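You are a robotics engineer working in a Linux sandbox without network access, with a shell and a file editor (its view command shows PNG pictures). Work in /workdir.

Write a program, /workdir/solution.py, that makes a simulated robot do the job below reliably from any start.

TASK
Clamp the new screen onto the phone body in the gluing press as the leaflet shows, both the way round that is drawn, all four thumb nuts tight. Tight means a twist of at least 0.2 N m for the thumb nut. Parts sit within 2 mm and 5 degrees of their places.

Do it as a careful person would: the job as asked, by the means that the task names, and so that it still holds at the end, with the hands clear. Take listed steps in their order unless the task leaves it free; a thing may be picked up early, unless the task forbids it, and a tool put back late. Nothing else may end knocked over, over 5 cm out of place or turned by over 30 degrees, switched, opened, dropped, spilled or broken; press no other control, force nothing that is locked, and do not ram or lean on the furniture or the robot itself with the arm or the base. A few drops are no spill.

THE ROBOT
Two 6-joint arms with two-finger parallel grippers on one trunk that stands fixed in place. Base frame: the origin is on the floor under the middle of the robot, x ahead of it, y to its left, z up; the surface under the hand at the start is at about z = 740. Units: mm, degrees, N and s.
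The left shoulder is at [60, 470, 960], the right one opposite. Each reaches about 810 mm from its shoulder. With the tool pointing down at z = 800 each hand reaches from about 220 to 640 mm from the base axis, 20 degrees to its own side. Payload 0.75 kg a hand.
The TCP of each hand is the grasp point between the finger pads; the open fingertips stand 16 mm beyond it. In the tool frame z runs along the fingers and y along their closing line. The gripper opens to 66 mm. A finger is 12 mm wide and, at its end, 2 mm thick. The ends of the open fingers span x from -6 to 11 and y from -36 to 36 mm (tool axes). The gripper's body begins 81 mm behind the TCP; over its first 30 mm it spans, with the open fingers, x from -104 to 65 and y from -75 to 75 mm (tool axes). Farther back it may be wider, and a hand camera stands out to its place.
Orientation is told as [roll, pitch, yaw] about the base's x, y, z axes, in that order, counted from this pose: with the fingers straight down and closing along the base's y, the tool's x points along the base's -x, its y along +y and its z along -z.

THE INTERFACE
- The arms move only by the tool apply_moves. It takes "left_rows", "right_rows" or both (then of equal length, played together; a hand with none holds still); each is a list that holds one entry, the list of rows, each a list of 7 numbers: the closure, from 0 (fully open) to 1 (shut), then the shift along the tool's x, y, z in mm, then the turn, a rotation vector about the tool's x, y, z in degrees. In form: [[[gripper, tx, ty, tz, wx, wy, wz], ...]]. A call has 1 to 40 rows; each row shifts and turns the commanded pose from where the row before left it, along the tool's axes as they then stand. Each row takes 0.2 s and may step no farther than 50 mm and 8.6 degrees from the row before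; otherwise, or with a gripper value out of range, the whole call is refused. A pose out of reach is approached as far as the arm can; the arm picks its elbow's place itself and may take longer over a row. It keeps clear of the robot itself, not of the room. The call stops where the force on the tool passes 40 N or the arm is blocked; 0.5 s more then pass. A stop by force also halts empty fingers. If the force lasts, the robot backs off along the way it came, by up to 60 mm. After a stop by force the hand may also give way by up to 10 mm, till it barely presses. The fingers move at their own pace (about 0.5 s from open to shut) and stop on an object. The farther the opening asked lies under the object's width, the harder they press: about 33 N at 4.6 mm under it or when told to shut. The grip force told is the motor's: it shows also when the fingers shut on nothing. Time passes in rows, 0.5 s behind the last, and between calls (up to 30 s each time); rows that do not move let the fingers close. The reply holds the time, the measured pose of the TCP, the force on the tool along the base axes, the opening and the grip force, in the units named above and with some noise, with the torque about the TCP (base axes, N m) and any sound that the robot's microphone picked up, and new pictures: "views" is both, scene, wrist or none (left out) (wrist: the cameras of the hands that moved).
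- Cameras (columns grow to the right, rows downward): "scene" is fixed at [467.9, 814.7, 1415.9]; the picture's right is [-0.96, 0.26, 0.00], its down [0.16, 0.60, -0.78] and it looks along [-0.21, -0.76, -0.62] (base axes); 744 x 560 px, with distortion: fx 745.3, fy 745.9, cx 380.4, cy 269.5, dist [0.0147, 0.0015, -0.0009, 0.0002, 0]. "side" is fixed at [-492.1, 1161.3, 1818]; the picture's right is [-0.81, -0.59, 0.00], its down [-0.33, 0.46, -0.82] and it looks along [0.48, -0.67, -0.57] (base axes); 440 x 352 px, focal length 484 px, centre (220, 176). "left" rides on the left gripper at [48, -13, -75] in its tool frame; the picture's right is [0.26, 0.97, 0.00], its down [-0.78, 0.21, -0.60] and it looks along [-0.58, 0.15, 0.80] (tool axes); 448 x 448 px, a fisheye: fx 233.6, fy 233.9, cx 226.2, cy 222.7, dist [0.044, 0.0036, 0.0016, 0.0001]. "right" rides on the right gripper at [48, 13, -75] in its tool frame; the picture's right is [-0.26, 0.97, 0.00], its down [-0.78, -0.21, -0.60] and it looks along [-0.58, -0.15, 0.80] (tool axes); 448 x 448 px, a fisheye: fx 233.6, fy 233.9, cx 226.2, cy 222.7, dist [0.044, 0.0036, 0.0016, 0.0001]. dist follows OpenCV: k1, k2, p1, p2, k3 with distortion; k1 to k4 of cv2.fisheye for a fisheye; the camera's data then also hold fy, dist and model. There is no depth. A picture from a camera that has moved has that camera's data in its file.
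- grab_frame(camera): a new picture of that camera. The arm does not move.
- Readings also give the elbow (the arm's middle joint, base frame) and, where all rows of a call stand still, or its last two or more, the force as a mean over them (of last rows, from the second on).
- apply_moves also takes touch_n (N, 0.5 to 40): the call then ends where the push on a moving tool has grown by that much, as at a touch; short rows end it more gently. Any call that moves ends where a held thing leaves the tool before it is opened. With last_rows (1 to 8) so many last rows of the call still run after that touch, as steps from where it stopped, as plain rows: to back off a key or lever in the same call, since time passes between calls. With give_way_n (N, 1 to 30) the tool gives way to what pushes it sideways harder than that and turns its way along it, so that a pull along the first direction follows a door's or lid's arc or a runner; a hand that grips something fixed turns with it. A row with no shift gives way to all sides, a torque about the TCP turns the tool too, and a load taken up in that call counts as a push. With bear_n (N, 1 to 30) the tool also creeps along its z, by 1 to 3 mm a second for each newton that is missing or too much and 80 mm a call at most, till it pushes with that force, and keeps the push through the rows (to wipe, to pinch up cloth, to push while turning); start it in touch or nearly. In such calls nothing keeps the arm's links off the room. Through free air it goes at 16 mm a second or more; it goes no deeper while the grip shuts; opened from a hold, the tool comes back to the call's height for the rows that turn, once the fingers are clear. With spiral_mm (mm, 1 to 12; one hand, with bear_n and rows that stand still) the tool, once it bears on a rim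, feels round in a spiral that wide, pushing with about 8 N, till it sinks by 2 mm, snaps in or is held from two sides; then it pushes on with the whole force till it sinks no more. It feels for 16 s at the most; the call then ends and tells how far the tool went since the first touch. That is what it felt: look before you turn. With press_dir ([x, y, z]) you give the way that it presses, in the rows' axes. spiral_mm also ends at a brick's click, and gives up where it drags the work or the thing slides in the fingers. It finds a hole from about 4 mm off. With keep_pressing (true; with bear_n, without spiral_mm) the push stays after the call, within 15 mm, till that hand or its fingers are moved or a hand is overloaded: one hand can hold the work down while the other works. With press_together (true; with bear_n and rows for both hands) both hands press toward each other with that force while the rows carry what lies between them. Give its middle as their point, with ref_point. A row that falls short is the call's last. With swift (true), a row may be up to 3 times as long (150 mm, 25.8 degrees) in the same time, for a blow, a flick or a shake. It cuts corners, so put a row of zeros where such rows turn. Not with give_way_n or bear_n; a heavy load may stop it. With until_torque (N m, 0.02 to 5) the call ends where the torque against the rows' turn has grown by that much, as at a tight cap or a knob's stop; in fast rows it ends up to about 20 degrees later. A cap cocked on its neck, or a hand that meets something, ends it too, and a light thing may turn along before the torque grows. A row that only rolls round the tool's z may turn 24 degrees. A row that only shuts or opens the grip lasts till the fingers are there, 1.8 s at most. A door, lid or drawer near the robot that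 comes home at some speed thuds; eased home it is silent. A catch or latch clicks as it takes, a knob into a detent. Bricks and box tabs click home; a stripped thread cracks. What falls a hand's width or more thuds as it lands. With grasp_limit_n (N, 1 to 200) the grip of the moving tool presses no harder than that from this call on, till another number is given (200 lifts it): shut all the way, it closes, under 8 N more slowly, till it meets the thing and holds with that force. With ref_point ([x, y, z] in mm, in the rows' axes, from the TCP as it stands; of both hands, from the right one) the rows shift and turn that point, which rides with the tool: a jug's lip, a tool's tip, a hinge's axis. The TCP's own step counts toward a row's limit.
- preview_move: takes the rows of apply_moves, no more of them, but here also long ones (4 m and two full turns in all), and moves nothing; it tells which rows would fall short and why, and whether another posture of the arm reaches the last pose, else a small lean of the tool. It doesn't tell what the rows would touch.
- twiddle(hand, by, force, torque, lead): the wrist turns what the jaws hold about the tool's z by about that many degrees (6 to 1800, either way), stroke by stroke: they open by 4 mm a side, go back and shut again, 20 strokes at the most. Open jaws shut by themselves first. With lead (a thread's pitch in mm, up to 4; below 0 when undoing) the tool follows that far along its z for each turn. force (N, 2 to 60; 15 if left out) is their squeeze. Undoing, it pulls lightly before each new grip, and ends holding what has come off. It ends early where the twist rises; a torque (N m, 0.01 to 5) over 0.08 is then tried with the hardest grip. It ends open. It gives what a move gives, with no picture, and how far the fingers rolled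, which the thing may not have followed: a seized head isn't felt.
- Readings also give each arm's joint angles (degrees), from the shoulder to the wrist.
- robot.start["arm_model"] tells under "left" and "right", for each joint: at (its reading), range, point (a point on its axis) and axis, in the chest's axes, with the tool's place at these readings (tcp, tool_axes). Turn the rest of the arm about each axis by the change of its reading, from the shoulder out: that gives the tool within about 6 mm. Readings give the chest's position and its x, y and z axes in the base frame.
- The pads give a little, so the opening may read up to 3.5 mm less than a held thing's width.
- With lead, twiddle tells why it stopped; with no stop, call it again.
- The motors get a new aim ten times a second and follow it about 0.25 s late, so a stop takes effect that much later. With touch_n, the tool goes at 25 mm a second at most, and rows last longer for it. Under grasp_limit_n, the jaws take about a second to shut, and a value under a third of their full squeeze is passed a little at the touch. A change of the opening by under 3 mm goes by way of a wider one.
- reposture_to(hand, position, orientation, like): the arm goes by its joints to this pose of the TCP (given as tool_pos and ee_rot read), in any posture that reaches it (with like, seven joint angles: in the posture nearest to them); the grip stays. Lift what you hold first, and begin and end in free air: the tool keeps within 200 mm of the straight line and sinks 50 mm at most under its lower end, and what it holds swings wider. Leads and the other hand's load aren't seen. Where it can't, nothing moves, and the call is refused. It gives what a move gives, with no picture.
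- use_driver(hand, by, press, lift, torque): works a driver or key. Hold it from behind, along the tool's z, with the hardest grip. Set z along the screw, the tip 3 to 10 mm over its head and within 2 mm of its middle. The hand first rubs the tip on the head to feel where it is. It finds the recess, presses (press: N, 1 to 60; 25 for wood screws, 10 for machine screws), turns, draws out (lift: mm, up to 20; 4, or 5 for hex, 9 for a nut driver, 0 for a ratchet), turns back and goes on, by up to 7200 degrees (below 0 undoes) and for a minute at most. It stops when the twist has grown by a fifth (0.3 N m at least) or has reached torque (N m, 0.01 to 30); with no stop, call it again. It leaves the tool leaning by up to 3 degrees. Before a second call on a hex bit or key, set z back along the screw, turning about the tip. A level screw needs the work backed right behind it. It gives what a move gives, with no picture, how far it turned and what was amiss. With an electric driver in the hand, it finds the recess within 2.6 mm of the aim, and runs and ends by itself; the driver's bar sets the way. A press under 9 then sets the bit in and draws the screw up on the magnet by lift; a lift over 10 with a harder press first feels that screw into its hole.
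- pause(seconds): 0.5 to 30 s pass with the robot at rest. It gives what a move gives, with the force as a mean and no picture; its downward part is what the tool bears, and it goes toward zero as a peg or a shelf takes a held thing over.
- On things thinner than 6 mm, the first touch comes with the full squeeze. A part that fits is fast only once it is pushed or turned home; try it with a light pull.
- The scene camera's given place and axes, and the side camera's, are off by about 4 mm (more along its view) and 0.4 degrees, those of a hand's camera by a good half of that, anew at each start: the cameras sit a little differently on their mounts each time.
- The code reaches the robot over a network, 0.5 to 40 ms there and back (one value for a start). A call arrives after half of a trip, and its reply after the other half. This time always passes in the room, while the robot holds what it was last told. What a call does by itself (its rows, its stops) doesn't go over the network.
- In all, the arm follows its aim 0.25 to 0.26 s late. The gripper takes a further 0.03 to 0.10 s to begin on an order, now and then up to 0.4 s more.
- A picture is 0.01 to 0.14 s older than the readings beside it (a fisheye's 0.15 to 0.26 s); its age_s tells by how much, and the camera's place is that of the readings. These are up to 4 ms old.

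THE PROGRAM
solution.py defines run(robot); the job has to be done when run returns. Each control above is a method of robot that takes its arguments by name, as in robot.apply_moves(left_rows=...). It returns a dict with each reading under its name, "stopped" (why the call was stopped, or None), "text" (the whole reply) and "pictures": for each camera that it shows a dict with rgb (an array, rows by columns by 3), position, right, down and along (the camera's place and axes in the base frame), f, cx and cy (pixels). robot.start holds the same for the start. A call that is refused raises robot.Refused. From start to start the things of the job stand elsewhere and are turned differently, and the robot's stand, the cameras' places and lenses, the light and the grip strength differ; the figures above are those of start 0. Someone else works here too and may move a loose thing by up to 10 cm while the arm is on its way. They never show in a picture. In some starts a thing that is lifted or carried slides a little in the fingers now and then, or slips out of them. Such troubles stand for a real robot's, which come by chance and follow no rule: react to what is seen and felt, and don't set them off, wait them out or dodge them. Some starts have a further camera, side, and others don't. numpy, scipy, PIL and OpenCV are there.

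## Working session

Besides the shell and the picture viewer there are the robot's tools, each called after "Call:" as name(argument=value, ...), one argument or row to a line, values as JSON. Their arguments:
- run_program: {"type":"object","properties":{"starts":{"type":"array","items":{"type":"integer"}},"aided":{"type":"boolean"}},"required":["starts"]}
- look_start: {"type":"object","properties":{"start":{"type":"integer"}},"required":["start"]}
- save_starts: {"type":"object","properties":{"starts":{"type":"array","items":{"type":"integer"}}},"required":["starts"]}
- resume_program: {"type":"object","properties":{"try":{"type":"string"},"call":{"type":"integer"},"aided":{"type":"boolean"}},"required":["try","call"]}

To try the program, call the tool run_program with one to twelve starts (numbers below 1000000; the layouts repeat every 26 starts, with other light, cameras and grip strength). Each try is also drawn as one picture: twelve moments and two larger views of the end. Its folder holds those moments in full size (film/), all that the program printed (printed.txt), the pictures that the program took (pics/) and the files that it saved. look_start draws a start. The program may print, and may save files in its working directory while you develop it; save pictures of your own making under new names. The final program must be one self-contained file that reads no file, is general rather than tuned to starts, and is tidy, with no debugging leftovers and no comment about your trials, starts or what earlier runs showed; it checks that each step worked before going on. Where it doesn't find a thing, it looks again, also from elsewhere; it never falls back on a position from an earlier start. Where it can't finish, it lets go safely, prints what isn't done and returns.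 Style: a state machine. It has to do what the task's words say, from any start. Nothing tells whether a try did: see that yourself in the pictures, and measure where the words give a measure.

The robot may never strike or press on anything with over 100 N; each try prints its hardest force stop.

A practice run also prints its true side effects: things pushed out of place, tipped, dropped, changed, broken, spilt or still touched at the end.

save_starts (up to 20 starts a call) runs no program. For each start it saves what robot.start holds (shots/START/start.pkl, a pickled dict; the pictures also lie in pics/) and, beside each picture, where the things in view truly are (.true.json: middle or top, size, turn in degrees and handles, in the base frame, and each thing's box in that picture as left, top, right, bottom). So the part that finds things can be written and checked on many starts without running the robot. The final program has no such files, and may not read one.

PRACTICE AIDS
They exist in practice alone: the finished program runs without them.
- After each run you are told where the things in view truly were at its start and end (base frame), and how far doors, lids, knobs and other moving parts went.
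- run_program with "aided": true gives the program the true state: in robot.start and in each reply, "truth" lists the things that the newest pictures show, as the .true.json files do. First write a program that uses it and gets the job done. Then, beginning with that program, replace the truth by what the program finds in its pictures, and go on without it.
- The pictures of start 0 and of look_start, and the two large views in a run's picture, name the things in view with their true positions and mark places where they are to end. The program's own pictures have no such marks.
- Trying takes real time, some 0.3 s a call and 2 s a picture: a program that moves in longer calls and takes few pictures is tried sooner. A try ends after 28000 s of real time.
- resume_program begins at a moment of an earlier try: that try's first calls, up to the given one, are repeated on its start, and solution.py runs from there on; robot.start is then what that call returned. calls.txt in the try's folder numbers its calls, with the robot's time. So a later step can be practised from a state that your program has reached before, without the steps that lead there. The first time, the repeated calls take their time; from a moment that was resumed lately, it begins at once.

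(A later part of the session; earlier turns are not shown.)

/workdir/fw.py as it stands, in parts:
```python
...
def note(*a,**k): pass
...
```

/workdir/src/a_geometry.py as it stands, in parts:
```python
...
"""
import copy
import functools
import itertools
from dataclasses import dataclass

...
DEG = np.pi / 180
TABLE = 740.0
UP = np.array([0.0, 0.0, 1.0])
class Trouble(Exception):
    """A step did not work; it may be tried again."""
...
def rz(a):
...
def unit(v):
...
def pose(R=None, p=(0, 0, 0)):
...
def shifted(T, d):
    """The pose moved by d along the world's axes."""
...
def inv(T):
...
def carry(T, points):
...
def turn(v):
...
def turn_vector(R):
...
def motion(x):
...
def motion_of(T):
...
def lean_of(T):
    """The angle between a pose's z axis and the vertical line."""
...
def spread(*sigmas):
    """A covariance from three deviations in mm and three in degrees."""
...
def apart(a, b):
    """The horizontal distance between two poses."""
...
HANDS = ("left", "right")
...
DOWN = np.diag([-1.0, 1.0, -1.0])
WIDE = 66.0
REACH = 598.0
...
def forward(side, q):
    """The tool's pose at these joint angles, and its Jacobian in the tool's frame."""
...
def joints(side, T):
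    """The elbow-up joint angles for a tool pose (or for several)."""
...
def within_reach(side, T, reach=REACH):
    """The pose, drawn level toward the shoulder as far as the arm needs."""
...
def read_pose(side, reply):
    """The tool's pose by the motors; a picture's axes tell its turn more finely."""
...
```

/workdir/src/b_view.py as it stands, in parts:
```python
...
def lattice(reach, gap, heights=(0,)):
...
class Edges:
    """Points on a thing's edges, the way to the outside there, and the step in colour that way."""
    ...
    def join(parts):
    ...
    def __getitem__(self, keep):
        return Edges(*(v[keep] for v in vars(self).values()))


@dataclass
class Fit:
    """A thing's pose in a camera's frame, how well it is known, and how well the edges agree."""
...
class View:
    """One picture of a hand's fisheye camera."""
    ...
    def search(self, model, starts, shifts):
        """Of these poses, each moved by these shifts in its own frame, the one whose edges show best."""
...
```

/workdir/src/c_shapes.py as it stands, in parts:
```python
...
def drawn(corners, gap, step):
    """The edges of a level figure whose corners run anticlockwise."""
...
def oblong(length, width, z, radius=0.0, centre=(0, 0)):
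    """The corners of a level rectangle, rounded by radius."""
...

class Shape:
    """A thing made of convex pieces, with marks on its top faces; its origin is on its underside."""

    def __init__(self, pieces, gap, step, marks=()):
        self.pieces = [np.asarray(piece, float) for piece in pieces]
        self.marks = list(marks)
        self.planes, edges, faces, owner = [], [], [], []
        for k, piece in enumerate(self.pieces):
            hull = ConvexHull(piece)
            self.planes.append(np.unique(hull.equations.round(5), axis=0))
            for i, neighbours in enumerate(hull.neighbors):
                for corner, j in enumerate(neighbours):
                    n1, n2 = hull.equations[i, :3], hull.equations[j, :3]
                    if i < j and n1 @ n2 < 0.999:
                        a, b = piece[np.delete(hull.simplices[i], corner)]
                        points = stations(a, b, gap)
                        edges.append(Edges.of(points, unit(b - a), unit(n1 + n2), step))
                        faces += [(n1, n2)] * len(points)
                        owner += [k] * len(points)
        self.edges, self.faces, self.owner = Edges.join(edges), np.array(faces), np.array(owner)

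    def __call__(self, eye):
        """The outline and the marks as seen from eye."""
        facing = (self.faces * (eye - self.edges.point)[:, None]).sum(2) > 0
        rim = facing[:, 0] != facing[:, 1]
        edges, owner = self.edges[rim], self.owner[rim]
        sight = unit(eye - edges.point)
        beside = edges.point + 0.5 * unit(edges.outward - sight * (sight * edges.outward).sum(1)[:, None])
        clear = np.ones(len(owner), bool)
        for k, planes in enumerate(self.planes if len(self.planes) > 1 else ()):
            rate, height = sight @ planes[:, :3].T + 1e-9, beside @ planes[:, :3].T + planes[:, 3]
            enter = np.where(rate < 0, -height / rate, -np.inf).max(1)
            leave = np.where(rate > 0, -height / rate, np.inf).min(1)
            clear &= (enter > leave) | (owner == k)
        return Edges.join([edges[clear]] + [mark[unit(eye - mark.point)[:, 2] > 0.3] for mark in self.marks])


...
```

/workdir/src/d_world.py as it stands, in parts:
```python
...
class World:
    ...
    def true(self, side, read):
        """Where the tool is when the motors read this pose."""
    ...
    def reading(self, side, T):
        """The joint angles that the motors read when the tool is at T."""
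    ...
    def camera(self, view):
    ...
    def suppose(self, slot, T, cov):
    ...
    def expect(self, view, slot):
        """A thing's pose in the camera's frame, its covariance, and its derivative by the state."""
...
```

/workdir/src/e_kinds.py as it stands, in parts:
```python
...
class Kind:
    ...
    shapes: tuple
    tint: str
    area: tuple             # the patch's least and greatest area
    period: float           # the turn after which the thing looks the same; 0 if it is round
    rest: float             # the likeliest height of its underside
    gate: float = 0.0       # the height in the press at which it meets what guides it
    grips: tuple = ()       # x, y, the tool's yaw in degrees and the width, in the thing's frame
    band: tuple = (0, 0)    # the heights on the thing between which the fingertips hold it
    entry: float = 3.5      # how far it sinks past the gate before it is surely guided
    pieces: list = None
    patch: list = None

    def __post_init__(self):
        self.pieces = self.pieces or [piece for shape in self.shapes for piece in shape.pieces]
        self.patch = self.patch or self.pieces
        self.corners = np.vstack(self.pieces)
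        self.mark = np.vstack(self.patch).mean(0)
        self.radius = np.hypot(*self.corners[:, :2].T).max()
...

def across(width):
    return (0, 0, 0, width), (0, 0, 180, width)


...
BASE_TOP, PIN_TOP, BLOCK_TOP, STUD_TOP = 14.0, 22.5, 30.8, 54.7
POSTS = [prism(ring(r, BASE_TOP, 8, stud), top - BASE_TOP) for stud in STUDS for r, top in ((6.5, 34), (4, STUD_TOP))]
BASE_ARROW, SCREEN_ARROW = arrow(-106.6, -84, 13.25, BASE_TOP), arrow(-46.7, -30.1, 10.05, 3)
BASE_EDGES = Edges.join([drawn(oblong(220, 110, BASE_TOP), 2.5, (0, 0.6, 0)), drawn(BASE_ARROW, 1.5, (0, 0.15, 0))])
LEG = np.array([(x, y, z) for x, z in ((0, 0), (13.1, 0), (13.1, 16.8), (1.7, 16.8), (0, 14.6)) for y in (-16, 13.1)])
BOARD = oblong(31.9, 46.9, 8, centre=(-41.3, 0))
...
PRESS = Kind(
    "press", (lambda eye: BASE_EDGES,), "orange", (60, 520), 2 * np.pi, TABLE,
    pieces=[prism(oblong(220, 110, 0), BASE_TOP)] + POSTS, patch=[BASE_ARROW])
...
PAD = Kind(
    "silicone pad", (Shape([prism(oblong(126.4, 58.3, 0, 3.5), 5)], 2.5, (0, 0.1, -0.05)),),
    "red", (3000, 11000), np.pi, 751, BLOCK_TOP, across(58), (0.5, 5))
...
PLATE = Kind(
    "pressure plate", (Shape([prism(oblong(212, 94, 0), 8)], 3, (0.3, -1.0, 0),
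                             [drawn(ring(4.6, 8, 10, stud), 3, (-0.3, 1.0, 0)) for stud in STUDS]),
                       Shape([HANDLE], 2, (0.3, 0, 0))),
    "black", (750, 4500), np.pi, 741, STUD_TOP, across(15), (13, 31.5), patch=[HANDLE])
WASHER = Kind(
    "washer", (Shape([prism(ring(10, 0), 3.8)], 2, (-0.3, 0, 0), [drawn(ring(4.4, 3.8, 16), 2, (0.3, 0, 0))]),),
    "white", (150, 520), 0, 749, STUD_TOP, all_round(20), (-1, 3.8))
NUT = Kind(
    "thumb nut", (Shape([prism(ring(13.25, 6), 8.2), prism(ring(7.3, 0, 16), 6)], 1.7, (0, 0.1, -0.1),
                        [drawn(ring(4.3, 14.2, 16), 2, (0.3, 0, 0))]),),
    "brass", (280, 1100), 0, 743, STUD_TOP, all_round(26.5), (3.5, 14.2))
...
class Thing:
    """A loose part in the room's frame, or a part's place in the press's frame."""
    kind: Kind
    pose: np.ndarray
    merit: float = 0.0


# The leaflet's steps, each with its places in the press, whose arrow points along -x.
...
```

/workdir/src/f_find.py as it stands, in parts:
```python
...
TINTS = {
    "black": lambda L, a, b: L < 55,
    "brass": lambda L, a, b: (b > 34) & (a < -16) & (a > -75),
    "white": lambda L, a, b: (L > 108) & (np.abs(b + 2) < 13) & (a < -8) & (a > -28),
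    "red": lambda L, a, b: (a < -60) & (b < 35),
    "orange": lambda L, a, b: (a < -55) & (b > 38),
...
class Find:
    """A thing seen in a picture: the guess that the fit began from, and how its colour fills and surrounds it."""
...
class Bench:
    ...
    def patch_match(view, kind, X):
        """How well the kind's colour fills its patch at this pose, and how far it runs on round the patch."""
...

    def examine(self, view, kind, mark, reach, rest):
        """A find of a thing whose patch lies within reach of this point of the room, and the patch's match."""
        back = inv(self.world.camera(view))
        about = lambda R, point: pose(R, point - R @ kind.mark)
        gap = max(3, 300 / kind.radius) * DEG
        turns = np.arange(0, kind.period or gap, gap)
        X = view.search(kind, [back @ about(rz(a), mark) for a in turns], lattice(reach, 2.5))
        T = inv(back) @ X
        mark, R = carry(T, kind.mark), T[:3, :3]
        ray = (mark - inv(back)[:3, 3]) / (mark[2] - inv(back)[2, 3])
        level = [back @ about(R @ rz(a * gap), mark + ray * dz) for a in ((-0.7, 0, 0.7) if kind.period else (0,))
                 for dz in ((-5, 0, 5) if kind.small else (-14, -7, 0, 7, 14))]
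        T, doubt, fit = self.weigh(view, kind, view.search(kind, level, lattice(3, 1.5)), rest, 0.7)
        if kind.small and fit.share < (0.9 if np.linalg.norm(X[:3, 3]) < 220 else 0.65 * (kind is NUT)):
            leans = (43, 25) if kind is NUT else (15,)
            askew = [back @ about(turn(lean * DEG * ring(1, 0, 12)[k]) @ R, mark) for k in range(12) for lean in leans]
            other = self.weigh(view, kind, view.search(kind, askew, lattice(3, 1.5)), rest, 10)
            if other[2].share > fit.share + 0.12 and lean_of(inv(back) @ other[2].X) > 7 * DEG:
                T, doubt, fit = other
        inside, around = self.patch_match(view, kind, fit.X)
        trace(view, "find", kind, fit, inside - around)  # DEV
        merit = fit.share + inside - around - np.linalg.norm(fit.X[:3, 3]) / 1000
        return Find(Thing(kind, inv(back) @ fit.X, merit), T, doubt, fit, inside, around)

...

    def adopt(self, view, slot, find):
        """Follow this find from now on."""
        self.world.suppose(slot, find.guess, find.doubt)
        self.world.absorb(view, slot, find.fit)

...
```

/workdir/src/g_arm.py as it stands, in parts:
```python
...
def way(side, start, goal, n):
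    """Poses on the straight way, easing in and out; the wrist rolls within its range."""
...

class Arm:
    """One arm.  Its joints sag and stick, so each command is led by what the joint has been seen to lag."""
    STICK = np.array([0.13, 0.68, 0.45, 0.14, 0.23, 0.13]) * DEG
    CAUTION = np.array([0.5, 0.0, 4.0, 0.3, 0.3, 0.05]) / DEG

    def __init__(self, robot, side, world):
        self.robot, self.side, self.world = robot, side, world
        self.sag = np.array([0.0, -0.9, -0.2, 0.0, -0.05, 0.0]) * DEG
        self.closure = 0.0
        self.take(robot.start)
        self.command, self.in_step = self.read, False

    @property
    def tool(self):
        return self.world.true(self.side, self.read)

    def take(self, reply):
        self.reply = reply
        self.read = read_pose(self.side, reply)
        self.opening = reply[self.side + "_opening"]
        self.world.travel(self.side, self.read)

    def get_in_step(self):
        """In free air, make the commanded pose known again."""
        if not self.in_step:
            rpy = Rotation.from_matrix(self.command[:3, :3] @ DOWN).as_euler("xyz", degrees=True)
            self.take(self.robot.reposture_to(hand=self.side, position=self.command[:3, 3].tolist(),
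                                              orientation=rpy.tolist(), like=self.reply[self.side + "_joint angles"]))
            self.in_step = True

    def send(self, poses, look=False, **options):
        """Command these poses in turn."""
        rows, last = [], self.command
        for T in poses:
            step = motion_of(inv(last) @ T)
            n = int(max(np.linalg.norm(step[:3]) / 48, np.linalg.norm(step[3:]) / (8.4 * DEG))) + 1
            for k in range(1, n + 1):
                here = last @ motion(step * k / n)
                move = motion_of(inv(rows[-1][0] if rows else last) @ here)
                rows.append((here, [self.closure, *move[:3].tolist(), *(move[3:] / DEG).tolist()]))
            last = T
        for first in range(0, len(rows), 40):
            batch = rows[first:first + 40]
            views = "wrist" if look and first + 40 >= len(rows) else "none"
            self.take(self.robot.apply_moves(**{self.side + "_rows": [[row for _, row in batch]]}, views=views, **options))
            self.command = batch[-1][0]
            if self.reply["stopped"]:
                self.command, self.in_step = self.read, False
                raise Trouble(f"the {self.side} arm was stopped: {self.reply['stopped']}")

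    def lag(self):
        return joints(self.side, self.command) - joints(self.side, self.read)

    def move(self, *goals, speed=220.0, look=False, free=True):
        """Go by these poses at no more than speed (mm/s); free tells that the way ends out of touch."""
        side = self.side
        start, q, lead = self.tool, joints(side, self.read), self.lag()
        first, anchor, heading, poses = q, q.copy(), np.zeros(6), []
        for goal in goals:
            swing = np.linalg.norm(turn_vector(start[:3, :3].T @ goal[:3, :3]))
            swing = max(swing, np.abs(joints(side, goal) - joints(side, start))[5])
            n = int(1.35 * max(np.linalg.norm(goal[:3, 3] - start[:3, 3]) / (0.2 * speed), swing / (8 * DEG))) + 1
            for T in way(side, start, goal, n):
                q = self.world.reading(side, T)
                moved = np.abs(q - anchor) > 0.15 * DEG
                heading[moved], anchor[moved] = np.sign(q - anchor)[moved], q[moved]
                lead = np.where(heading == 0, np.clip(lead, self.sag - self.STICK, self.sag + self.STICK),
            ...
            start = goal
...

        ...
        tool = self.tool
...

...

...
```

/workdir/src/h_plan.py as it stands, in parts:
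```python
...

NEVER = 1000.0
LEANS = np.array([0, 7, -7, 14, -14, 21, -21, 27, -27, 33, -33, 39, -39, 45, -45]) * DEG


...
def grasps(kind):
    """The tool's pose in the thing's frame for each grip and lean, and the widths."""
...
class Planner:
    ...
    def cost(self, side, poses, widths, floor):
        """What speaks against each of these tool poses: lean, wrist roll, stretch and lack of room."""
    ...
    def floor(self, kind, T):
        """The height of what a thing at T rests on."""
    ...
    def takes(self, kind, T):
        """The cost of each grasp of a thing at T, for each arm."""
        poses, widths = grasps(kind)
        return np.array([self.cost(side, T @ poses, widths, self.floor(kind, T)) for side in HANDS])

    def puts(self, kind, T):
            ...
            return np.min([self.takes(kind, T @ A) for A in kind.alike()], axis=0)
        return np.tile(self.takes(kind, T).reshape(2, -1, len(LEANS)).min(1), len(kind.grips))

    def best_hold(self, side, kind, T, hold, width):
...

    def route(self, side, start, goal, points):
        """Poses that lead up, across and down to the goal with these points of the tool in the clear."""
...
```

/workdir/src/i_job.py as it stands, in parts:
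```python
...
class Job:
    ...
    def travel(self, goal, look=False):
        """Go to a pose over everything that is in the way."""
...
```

```bash
cd /workdir && cp -r src /tmp/src_v1 && python - <<'E'
import re
def sub(path, old, new, n=1):
    s=open(path).read(); assert s.count(old)>=1,(path,old); open(path,'w').write(s.replace(old,new,n))
# ---- edges and shapes
sub('src/b_view.py','''        return Edges(*(v[keep] for v in vars(self).values()))
''','''        return Edges(*(v[keep] for v in vars(self).values()))

    def moved(self, T):
        return Edges(carry(T, self.point), self.along @ T[:3, :3].T, self.outward @ T[:3, :3].T, self.step)
''')
sub('src/c_shapes.py','''class Shape:''','''def planes_of(piece):
    return np.unique(ConvexHull(piece).equations.round(5), axis=0)


def crossing(planes, points, eye, margin=0.0):
    """How far along the sight from each point to the eye it leaves a convex piece; -inf where it misses it."""
    rate, height = unit(eye - points) @ planes[:, :3].T + 1e-9, points @ planes[:, :3].T + planes[:, 3] - margin
    enter = np.where(rate < 0, -height / rate, -np.inf).max(1)
    leave = np.where(rate > 0, -height / rate, np.inf).min(1)
    return np.where(enter < leave, leave, -np.inf)


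class Shape:''')
sub('src/c_shapes.py','''        self.planes, edges, faces, owner = [], [], [], []
        for k, piece in enumerate(self.pieces):
            hull = ConvexHull(piece)
            self.planes.append(np.unique(hull.equations.round(5), axis=0))
''','''        self.planes = [planes_of(piece) for piece in self.pieces]
        edges, faces, owner = [], [], []
        for k, piece in enumerate(self.pieces):
            hull = ConvexHull(piece)
''')
sub('src/c_shapes.py','''            rate, height = sight @ planes[:, :3].T + 1e-9, beside @ planes[:, :3].T + planes[:, 3]
            enter = np.where(rate < 0, -height / rate, -np.inf).max(1)
            leave = np.where(rate > 0, -height / rate, np.inf).min(1)
            clear &= (enter > leave) | (owner == k)
''','''            clear &= np.isinf(crossing(planes, beside, eye)) | (owner == k)
''')
sub('src/a_geometry.py','from dataclasses import dataclass','from dataclasses import dataclass, replace')
# ---- kinds
sub('src/e_kinds.py','''def across(width):
    return (0, 0, 0, width), (0, 0, 180, width)
''','''def across(width, spots=(0, -14, 14, -26, 26)):
    return tuple((x, 0, yaw, width) for x in spots for yaw in (0, 180))
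''')
sub('src/e_kinds.py','STUD_TOP, across(15),','STUD_TOP, across(15, (0,)),')
sub('src/e_kinds.py','''    entry: float = 3.5      # how far it sinks past the gate before it is surely guided
''','')
sub('src/e_kinds.py','''BASE_EDGES = Edges.join([drawn(oblong(220, 110, BASE_TOP), 2.5, (0, 0.6, 0)), drawn(BASE_ARROW, 1.5, (0, 0.15, 0))])
''','''BASE_RIM, BASE_MARK = drawn(oblong(220, 110, BASE_TOP), 2.5, (0, 0.6, 0)), drawn(BASE_ARROW, 1.5, (0, 0.15, 0))
''')
sub('src/e_kinds.py','(lambda eye: BASE_EDGES,)','(lambda eye: Edges.join([BASE_RIM, BASE_MARK]),)')
open('src/e_kinds.py','a').write('''

def assembly(placed, glass):
    """The press with these parts in it.  The base's rim does not show through the plate, whose pose is glass."""
    solids = [(None, planes_of(post)) for post in POSTS]
    solids += [(t, planes_of(carry(t.pose, piece))) for t in placed for piece in (t.kind.patch if t.kind is PLATE else t.kind.pieces)]
    pane = None if glass is None else planes_of(carry(glass, PLATE.pieces[0]))
    showing = [] if glass is None else [t for t in placed if t.kind is PAD][1:] + [t for t in placed if t.kind in (PLATE, WASHER)]

    def edges(eye):
        rim = BASE_RIM if pane is None else BASE_RIM[crossing(pane, BASE_RIM.point, eye, 1.5) < 0]
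        parts = [(None, Edges.join([rim, BASE_MARK]))] + [(t, t.kind(carry(inv(t.pose), eye)).moved(t.pose)) for t in showing]
        return Edges.join([part[np.all([crossing(planes, part.point, eye, 1.0) < 3.5 for t, planes in solids
                                        if t is None or t is not owner], 0)] for owner, part in parts])

    return replace(PRESS, shapes=(edges,))
''')
E
grep -n "placed" src/*.py | grep -v e_kinds | cut -c1-170; grep -n "STATE\|TROUBLE" runs/011_start16/notes.txt | tail -12; tail -22 runs/011_start16/notes.txt | cut -c1-200
```

```text
src/f_find.py:40:        self.loose, self.placed = [], []
src/f_find.py:110:        standing = ([(PRESS, self.press)] + [(t.kind, self.press @ t.pose) for t in self.placed if t is not but]
src/f_find.py:188:        if any(t.kind is thing.kind and near(self.press @ t.pose) for t in self.placed):
src/i_job.py:46:        return next((left for step in STEPS for left in [[p for p in step if p not in self.bench.placed]] if left), [])
src/i_job.py:78:            hiding = POSTS + [carry(t.pose, piece) for t in bench.placed for piece in t.kind.patch if t.kind is PLATE]
src/i_job.py:79:            hiding += [carry(t.pose, piece) for t in bench.placed for piece in t.kind.pieces if t.kind is not PLATE]
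src/i_job.py:139:        wanted = [place.kind for step in STEPS for place in step if place not in bench.placed]
src/i_job.py:309:        bench.placed.append(place)
208:149 241s STATE check
211:149 241s STATE choose
213:149 241s STATE approach
216:150 245s STATE grasp
227:159 256s STATE insert
241:169 271s STATE check
244:169 271s STATE choose
246:169 271s STATE approach
249:170 277s STATE grasp
258:177 286s STATE insert
285:195 308s TROUBLE the left arm was stopped: stopped in row 2 (left hand): the held thing left the tool; the commanded pose is now the measured one
286:195 308s STATE recover
181 294s    aim 2 [-0.2   0.24  0.    0.2  -0.05 -0.02] height 6.8
181 294s    lower: left 6.8 pushed 0.0 [-1.81  1.62]
182 295s    lower: left 5.4 pushed 3.6 [-2.5   1.64]
183 296s    lower: left 4.1 pushed 6.7 [-2.45  1.97]
183 296s    not through False [-2.45  1.97 -0.56  0.87  0.68  0.01]
185 298s    hold phone body 0.67 220 [-0.12  0.01  0.09  0.09  1.04 -0.  ]
185 298s    follow press 0.92 98 [ 0.12  1.49  0.87  0.29 -0.12 -0.  ]
185 298s    aim 0 [ 2.82 -2.78  0.   -1.95 -0.76 -0.02] height 12.9
186 299s    aim 1 [ 1.19  0.25  0.   -0.96 -0.47  0.  ] height 12.3
187 300s    aim 2 [-1.32  1.47  0.   -0.13 -0.19  0.04] height 12.2
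188 301s    aim 3 [-1.38 -0.78  0.   -0.5  -0.62 -0.09] height 13.0
189 302s    aim 4 [-0.43 -0.3   0.   -0.97 -0.68 -0.08] height 18.6
190 303s    aim 5 [-0.93  0.31  0.   -0.79 -0.51 -0.11] height 17.5
191 304s    aim 6 [-0.05 -0.66  0.   -0.91 -0.69 -0.17] height 14.4
191 304s    lower: left 14.4 pushed 0.0 [-3.38  2.13]
192 305s    lower: left 14.6 pushed 5.2 [-2.4   1.78]
192 305s    not through False [ -2.4    1.78 -11.1    0.15  -0.04  -0.09]
194 306s    hold phone body 0.67 220 [-0.23 -0.05 -4.79 -0.13  1.57  0.01]
194 306s    follow press 0.90 98 [-0.04 -1.12 -0.09 -0.17  0.06 -0.01]
194 306s    aim 0 [ 0.03 -1.95  0.   -2.2  -0.27 -0.01] height 4.1
195 308s TROUBLE the left arm was stopped: stopped in row 2 (left hand): the held thing left the tool; the commanded pose is now the measured one
195 308s STATE recover
```

```bash
cd /workdir && for r in 010_start24 011_start24 011_start21; do echo == $r; grep -n "nut rests" -B12 -A9 runs/$r/notes.txt | cut -c1-260 | head -40; done
```

```text
== 010_start24
== 011_start24
29-21 65s    aim 0 [ 0.61  3.09  0.    0.95 -0.6  -0.2 ] height 3.2
30-22 66s    aim 1 [ 0.55  1.04  0.    0.3  -0.19 -0.4 ] height -0.5
31-23 67s    aim 2 [ 0.42  0.92  0.    0.29 -0.18 -0.4 ] height -0.6
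32-24 68s    aim 3 [ 0.27  0.77  0.    0.2  -0.13 -0.39] height -0.7
33-25 69s    aim 4 [ 0.29  0.78  0.    0.21 -0.14 -0.39] height -0.6
34-26 70s    aim 5 [ 0.29  0.77  0.    0.22 -0.14 -0.39] height -0.6
35-27 71s    aim 6 [ 0.13  0.58  0.    0.06 -0.16 -0.49] height -0.8
36-27 71s    lower: left -0.8 pushed 0.0 [0.31 0.73]
37-27 71s STATE screw
38-27 71s    lower: left 10.0 pushed 0.0 [0. 0.]
39-28 72s    lower: left 10.0 pushed 5.6 [-0.09 -0.02]
40-29 73s    lower: left 10.1 pushed 8.2 [-0.08 -0.13]
41:29 73s nut rests at [ 0.6  -0.23 54.96] [56.7, 55.6, 0.0, 48.5, -2.9, 67.2, -5.0]
42-30 73s    hold thumb nut 1.00 48 [ 0.03 -0.31 -0.17  0.81  0.03  0.02]
43-30 73s STATE screw
44-31 138s twiddle [-8.   -2.09 23.83]  the grip shut on nothing
45-31 138s clock: 137.9
46-left_tool_pos: [285.8, 390.4, 960.4]
47-left_ee_rot: [3.0, -3.0, -1.5]
48-left_contact_force: [0.2, -0.1, 0.0]
49-left_mean force: [-0.08, -0.06, 0.04]
50-left_moment: [-0.01, -0.02, -0.01]
== 011_start21
```

```bash
cd /workdir && python - <<'E'
def sub(path, old, new, n=1):
    s=open(path).read(); assert s.count(old)>=1,(path,old); open(path,'w').write(s.replace(old,new,n))
def between(path, a, b, new):
    s=open(path).read(); i=s.index(a); j=s.index(b,i) if b else len(s); open(path,'w').write(s[:i]+new+s[j:])
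F='src/f_find.py'
sub(F,'self.loose, self.placed = [], []','self.loose, self.placed = [], {}')
sub(F,'for t in self.placed if t is not but]','for place, t in self.placed.items() if place is not but]')
sub(F,'for t in self.placed):','for t in self.placed.values()):')
between(F,'    def examine(','    def adopt(','''    def examine(self, view, kind, mark, reach, rest, fallen=False):
        """A find of a thing whose patch lies within reach of this point of the room; a fallen one may lie askew."""
        back = inv(self.world.camera(view))
        about = lambda R, point: pose(R, point - R @ kind.mark)
        gap = max(3, 300 / kind.radius) * DEG
        turns = np.arange(0, kind.period or gap, gap)
        X = view.search(kind, [back @ about(rz(a), mark) for a in turns], lattice(reach, 2.5))
        T = inv(back) @ X
        mark, R = carry(T, kind.mark), T[:3, :3]
        ray = (mark - inv(back)[:3, 3]) / (mark[2] - inv(back)[2, 3])
        level = [back @ about(R @ rz(a * gap), mark + ray * dz) for a in ((-0.7, 0, 0.7) if kind.period else (0,))
                 for dz in ((-5, 0, 5) if kind.small else (-14, -7, 0, 7, 14))]
        X = view.search(kind, level, lattice(3, 1.5))
        T, doubt, fit = self.weigh(view, kind, X, rest, 0.7)
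        askew = []
        if kind.small and fit.share < (0.9 if np.linalg.norm(X[:3, 3]) < 220 else 0.65 * (kind is NUT or fallen)):
            askew = [back @ about(turn(lean * DEG * axis) @ R, mark)
                     for axis in ring(1, 0, 12) for lean in ((43, 25) if kind is NUT else (15,))]
        elif fallen and not kind.small:
            askew = [X @ motion(np.array([0, 0, dz, roll * DEG, pitch * DEG, yaw * DEG])) for dz, roll, pitch, yaw
                     in itertools.product((-6, 0, 6), (-10, 0, 10), (-10, -5, 0, 5, 10), (-3, 0, 3))]
        if askew:
            other = self.weigh(view, kind, view.search(kind, askew, lattice(3 if kind.small else 6, 1.5)), rest, 10)
            if other[2].share > fit.share + 0.12 and (lean_of(inv(back) @ other[2].X) > 7 * DEG or not kind.small):
                T, doubt, fit = other
        inside, around = self.patch_match(view, kind, fit.X)
        trace(view, "find", kind, fit, inside - around)  # DEV
        merit = fit.share + inside - around - np.linalg.norm(fit.X[:3, 3]) / 1000
        return Find(Thing(kind, inv(back) @ fit.X, merit, fallen), T, doubt, fit, inside, around)

    def weigh(self, view, kind, X, rest, lean):
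        """Fit a thing from this start, knowing only about how high it rests and how far it may lean."""
        T = self.world.camera(view) @ X
        T[2, 3] = rest
        doubt = spread(15, 15, 0.2, 0.1, 0.1, 6) if kind is PRESS else spread(15, 15, 5, lean, lean, 6 if kind.period else 0.01)
        self.world.suppose("thing", T, doubt)
        X0, S, _ = self.world.expect(view, "thing")
        return T, doubt, view.fit(kind, X0, S, X, (4, 3, 2, 2) if lean < 1 or kind.small else (7, 5, 4, 3, 2, 2))

    def find(self, view, kind, raised=0):
        """The things of this kind that the view shows, the clearest first; fallen ones are sought raised by so much."""
        rest = kind.rest + raised
        ground, usable, area = self.ground(view, rest + kind.mark[2])
        count, label = cv2.connectedComponents((TINTS[kind.tint](*view.tints) & usable).astype(np.uint8))
        total, finds = np.bincount(label.ravel(), area.ravel(), count), []
        for k in np.flatnonzero((total[1:] > kind.area[0]) & (total[1:] < kind.area[1])) + 1:
            mark = np.average(ground[label == k], 0, area[label == k])
            if 180 < mark[0] < 800 and abs(mark[1]) < 600:
                find = self.examine(view, kind, mark, 18 if kind in (PAD, PLATE) else 5, rest, raised > 0)
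                match = find.inside - find.around
                if find.fit.count > 20 and find.fit.share > 0.55 and match > 0.5 and find.fit.share + match > 1.3:
                    finds.append(find)
        return sorted(finds, key=lambda find: -find.thing.merit)

    def locate(self, view, thing):
        """A find of a listed thing from close by, or None."""
        kind = thing.kind
        find = self.examine(view, kind, carry(thing.pose, kind.mark), 23, max(thing.pose[2, 3], kind.rest), thing.fallen)
        if find.fit.count > 30 and find.fit.share > 0.55 and find.fit.share + find.inside > 1.35:
            return find
        return next((find for find in self.find(view, kind) if apart(find.thing.pose, thing.pose) < 32), None)

''')
sub('src/e_kinds.py','''    merit: float = 0.0
''','''    merit: float = 0.0
    fallen: bool = False
''')

G='src/g_arm.py'
between(G,'class Arm:',None,'''class Arm:
    """One arm.  Its joints sag and stick, so each command is led by what the joint has been seen to lag."""
    STICK = np.array([0.16, 0.75, 0.35, 0.08, 0.08, 0.08]) * DEG
    CAUTION = np.array([0.5, 0.0, 4.0, 0.3, 0.3, 0.05]) / DEG

    def __init__(self, robot, side, world):
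        self.robot, self.side, self.world = robot, side, world
        self.sag, self.stick = np.array([0.0, -1.1, -0.3, 0.0, -0.1, 0.0]) * DEG, self.STICK.copy()
        self.closure = 0.0
        self.take(robot.start)
        self.command, self.in_step = self.read, False

    @property
    def tool(self):
        return self.world.true(self.side, self.read)

    @property
    def twist(self):
        """The torque (N m) against a clockwise roll of the tool."""
        return -np.dot(self.reply[self.side + "_moment"], self.read[:3, 2])

    def take(self, reply):
        self.reply = reply
        self.read = read_pose(self.side, reply)
        self.opening = reply[self.side + "_opening"]
        self.world.travel(self.side, self.read)

    def get_in_step(self):
        """In free air, make the commanded pose known again."""
        if not self.in_step:
            rpy = Rotation.from_matrix(self.command[:3, :3] @ DOWN).as_euler("xyz", degrees=True)
            with contextlib.suppress(self.robot.Refused):
                self.take(self.robot.reposture_to(hand=self.side, position=self.command[:3, 3].tolist(),
                                                  orientation=rpy.tolist(), like=self.reply[self.side + "_joint angles"]))
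                self.in_step = True

    def send(self, poses, look=False, **options):
        """Command these poses in turn; tells whether a torque ended the move."""
        rows, last, scale = [], self.command, 3 if options.get("swift") else 1
        for T in poses:
            step = motion_of(inv(last) @ T)
            n = int(max(np.linalg.norm(step[:3]) / 48, np.linalg.norm(step[3:]) / (8.4 * DEG)) / scale) + 1
            for k in range(1, n + 1):
                here = last @ motion(step * k / n)
                move = motion_of(inv(rows[-1][0] if rows else last) @ here)
                rows.append((here, [self.closure, *move[:3].tolist(), *(move[3:] / DEG).tolist()]))
            last = T
        for first in range(0, len(rows), 40):
            batch = rows[first:first + 40]
            views = "wrist" if look and first + 40 >= len(rows) else "none"
            try:
                self.take(self.robot.apply_moves(**{self.side + "_rows": [[row for _, row in batch]]}, views=views, **options))
            except self.robot.Refused as refusal:
                raise Trouble(f"a move of the {self.side} arm was refused: {refusal}") from None
            self.command, stopped = batch[-1][0], self.reply["stopped"]
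            if stopped:
                self.command, self.in_step = self.read, False
                note("   stopped", stopped)  # DEV
                if "until_torque" in options and "force" not in stopped:
                    return True
                raise Trouble(f"the {self.side} arm was stopped: {stopped}")
        return False

    def lag(self):
        return joints(self.side, self.command) - joints(self.side, self.read)

    def trace(self, poses, look=False, free=True, **options):
        """Pass through these poses, one a row; free tells that they end out of touch."""
        side = self.side
        first, lead = joints(side, self.read), self.lag()
        anchor, heading, commands = first.copy(), np.zeros(6), []
        for T in poses:
            q = self.world.reading(side, T)
            moved = np.abs(q - anchor) > 0.15 * DEG
            heading[moved], anchor[moved] = np.sign(q - anchor)[moved], q[moved]
            lead = np.where(heading == 0, np.clip(lead, self.sag - self.stick, self.sag + self.stick),
                            self.sag + heading * self.stick)
            commands.append(forward(side, q + lead)[0])
        ended = self.send(commands + commands[-1:] * look, look, **options)
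        if free and self.in_step:
            off = self.lag() - self.sag
            slid = (np.abs(q - first) > 1.2 * DEG) & (heading == np.sign(q - first))
            error = off - np.where(slid, heading * self.stick, np.clip(off, -self.stick, self.stick))
            self.sag += 0.4 * error
            self.stick[1] = np.clip(self.stick[1] + 0.25 * error[1] * heading[1] * slid[1], 0.5 * DEG, 1.1 * DEG)
        return ended

    def move(self, *goals, speed=220.0, look=False, free=True):
        """Go by these poses at no more than speed (mm/s)."""
        start, poses = self.tool, []
        for goal in goals:
            swing = np.linalg.norm(turn_vector(start[:3, :3].T @ goal[:3, :3]))
            swing = max(swing, np.abs(joints(self.side, goal) - joints(self.side, start))[5])
            n = int(1.35 * max(np.linalg.norm(goal[:3, 3] - start[:3, 3]) / (0.2 * speed), swing / (8 * DEG))) + 1
            poses += way(self.side, start, goal, n)
            start = goal
        self.trace(poses, look, free)

    def rise(self, height, **options):
        self.move(within_reach(self.side, shifted(self.tool, height * UP), REACH + 3), speed=80, **options)

    def miss(self, goal, point):
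        """The shift of a point of the tool and the turn (mm, degrees; the room's axes) that are left to the goal."""
        tool = self.tool
        return np.r_[carry(goal, point) - carry(tool, point), turn_vector(goal[:3, :3] @ tool[:3, :3].T) / DEG]

    def leverage(self, point):
        """How each joint shifts a point of the tool and turns the tool, in the units of miss."""
        R, J = self.tool[:3, :3], forward(self.side, joints(self.side, self.read))[1]
        return np.vstack([R @ (J[:3] + np.cross(J[3:].T, point).T), R @ J[3:] / DEG])

    def step_joints(self, step):
        """Turn the joints by these small angles; those with none keep their command."""
        q, old = joints(self.side, self.read), joints(self.side, self.command)
        sliding = q + step + self.sag + np.sign(step) * (self.stick - 0.05 * DEG)
        new = np.where(step > 0, np.maximum(old + 0.7 * step, sliding), np.minimum(old + 0.7 * step, sliding))
        new = np.where(step == 0, old, new)
        self.send([forward(self.side, (old + new) / 2)[0], forward(self.side, new)[0]])

    def aim(self, goal, point, across, lean=2.0, yaw=1.0, tries=4):
        """Correct till the shoulder alone, lowering the tool, would bring the point within these bounds of the goal."""
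        bounds = np.array([across, across, 0.1, lean, lean, yaw])
        for attempt in range(tries + 1):
            J, miss = self.leverage(point), self.miss(goal, point)
            left = (miss - J[:, 1] * miss[2] / J[2, 1]) / bounds
            worst = max(np.hypot(*left[:2]), np.hypot(*left[3:5]), abs(left[5]))
            note("   aim", attempt, left * bounds, "height %.1f" % -miss[2])  # DEV
            if worst <= 1 or attempt == tries:
                return worst <= 1
            J = J / bounds[:, None]
            step = np.linalg.lstsq(np.vstack([J, np.diag(self.CAUTION)]), np.r_[miss / bounds, np.zeros(6)], rcond=None)[0]
            step[np.linalg.norm(J[[0, 1, 3, 4, 5]], axis=0) * np.abs(step) < 0.25] = 0
            step[1] = 0
            self.step_joints(step * (0.7 if attempt else 0.9))

    def lower(self, goal, point, slack=0.7, push=7.0):
        """Lower the point to the goal's height by the shoulder; tells whether it got there before being held up.

        It is held up when the command has gone on by push (mm) without it.
        """
        pushed, left = 0.0, -self.miss(goal, point)[2]
        for _ in range(12):
            note("   lower: left %.1f pushed %.1f" % (left, pushed), self.miss(goal, point)[:2])  # DEV
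            if left <= slack or pushed >= push:
                break
            step = np.clip(0.85 * left, 2.0 + pushed / 2, 4.0)
            self.step_joints(np.array([0, -step / self.leverage(point)[2, 1], 0, 0, 0, 0]))
            sank = left + self.miss(goal, point)[2]
            left, pushed = left - sank, 0.0 if sank > 0.6 * step else pushed + step - sank
        return left <= slack

    def feel(self, goal, point, slack):
        """While bearing down, circle the point ever wider round the goal till it sinks; tells whether it did."""
        J, start = self.leverage(point)[[0, 1, 5], 3:], self.miss(goal, point)
        centre = np.r_[joints(self.side, self.command)[:3], (joints(self.side, self.read) + self.sag)[3:]]
        command = lambda *off: forward(self.side, centre + np.r_[0, 0, 0, np.linalg.solve(J, start[[0, 1, 5]] + off)])[0]
        for rows in np.arange(40).reshape(4, 10):
            self.send([command((1.5 + k / 8) * np.cos(k), (1.5 + k / 8) * np.sin(k), 1.3 * np.sin(0.57 * k)) for k in rows])
            height = self.miss(goal, point)[2]
            note("   feel", self.miss(goal, point))  # DEV
            if height > min(start[2] + 2.0, -slack):
                break
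        self.send([command(0, 0, 0)])
        return self.miss(goal, point)[2] > min(start[2] + 1.5, -slack)

    def relax(self):
        """Stop pushing, so that the hand stays where it is when it lets go."""
        self.send([forward(self.side, joints(self.side, self.read) + self.sag)[0]])

    def jaws(self, opening, look=False):
        """Open or shut to this width."""
        self.closure = float(np.clip(1 - opening / WIDE, 0, 1))
        self.send([self.command] * (1 + look), look)

    def view(self):
        """The hand camera's picture of the present moment."""
        if self.side not in self.reply["pictures"]:
            self.take({**self.reply, "pictures": self.robot.grab_frame(camera=self.side)["pictures"]})
        return View(self.side, self.reply)
''')
sub('src/a_geometry.py','import copy\n','import contextlib\nimport copy\n')

H='src/h_plan.py'
sub(H,'''        return np.array([self.cost(side, T @ poses, widths, self.floor(kind, T)) for side in HANDS])
''','''        askance = 0 if kind.small else np.repeat([abs(grip[0]) / 20 for grip in kind.grips], len(LEANS))
        return np.array([self.cost(side, T @ poses, widths, self.floor(kind, T)) + askance for side in HANDS])
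''')
sub(H,'''        return np.tile(self.takes(kind, T).reshape(2, -1, len(LEANS)).min(1), len(kind.grips))
''','''        costs = self.takes(kind, T).reshape(2, -1, len(LEANS))
        cramped = 8 / np.maximum(np.isfinite(costs).sum(1), 1) * (kind is NUT)
        return np.tile(costs.min(1) + cramped, len(kind.grips))
''')
sub(H,'''    def route(''','''    def stroke(self, side, T, hold):
        """The longest run of tool poses that turns a nut at T clockwise, each a notch on from the last."""
        poses = np.array([T @ pose(rz(-a)) @ inv(hold) for a in np.arange(0, 2 * np.pi - 0.01, NOTCH)])
        able = np.isfinite(self.cost(side, poses, np.full(len(poses), NUT.grips[0][3]), TABLE + 47))
        able, poses = (np.roll(v, -joints(side, poses)[:, 5].argmin(), 0) for v in (able, poses))
        runs = [list(run) for ok, run in itertools.groupby(range(len(poses)), able.__getitem__) if ok]
        return poses[max(runs, key=len, default=[])]

    def best_stroke(self, side, T):
        """The hold of a nut at T that turns it farthest for its lean, and that stroke."""
        holds = [inv(grasp) for grasp in grasps(NUT)[0][:len(LEANS)]]
        return max(((hold, self.stroke(side, T, hold)) for hold in holds),
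                   key=lambda way: (len(way[1]) - 1) / (1 + (lean_of(way[0]) / (25 * DEG)) ** 2))

    def route(''')
sub(H,'NEVER = 1000.0\n','NEVER = 1000.0\nNOTCH = 7.5 * DEG\n')
E
grep -n "left_moment\|right_moment" runs/011_start24/notes.txt | head -4; python - <<'E'
import re
s=open('/workdir/runs/011_start24/notes.txt').read()
i=s.index('twiddle');print(re.findall(r'(?m)^(?!left_|right_|chest|clock).*$',s[i:])[:14])
E
```

```text
50:left_moment: [-0.01, -0.02, -0.01]
59:right_moment: [0.19, -0.09, 0.02]
77:left_moment: [-0.03, 0.01, -0.03]
85:right_moment: [0.05, 0.02, 0.0]
['twiddle [-8.   -2.09 23.83]  the grip shut on nothing', '31 138s clock: 137.9', 'fingers rolled: 206.0', 'strokes: 3', 'stopped: the grip shut on nothing', '32 138s    follow press 0.93 54 [ 0.09  0.29 -0.16  0.03 -0.13 -0.05]', '32 138s    check thumb nut 0.41 12 [ 2.37  0.6   3.1   0.16 -0.17 -0.  ]', '32 138s None', '33 201s twiddle [-10.72  -1.68  16.25]  the force on the tool changed by as much as was asked; the commanded pose is now the measured one', '33 201s clock: 201.4', 'stopped: the force on the tool changed by as much as was asked; the commanded pose is now the measured one', 'fingers rolled: 102.0', 'strokes: 4', '34 201s    follow press 0.83 69 [-0.13 -0.28 -0.13  0.25  0.01 -0.06]']
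```

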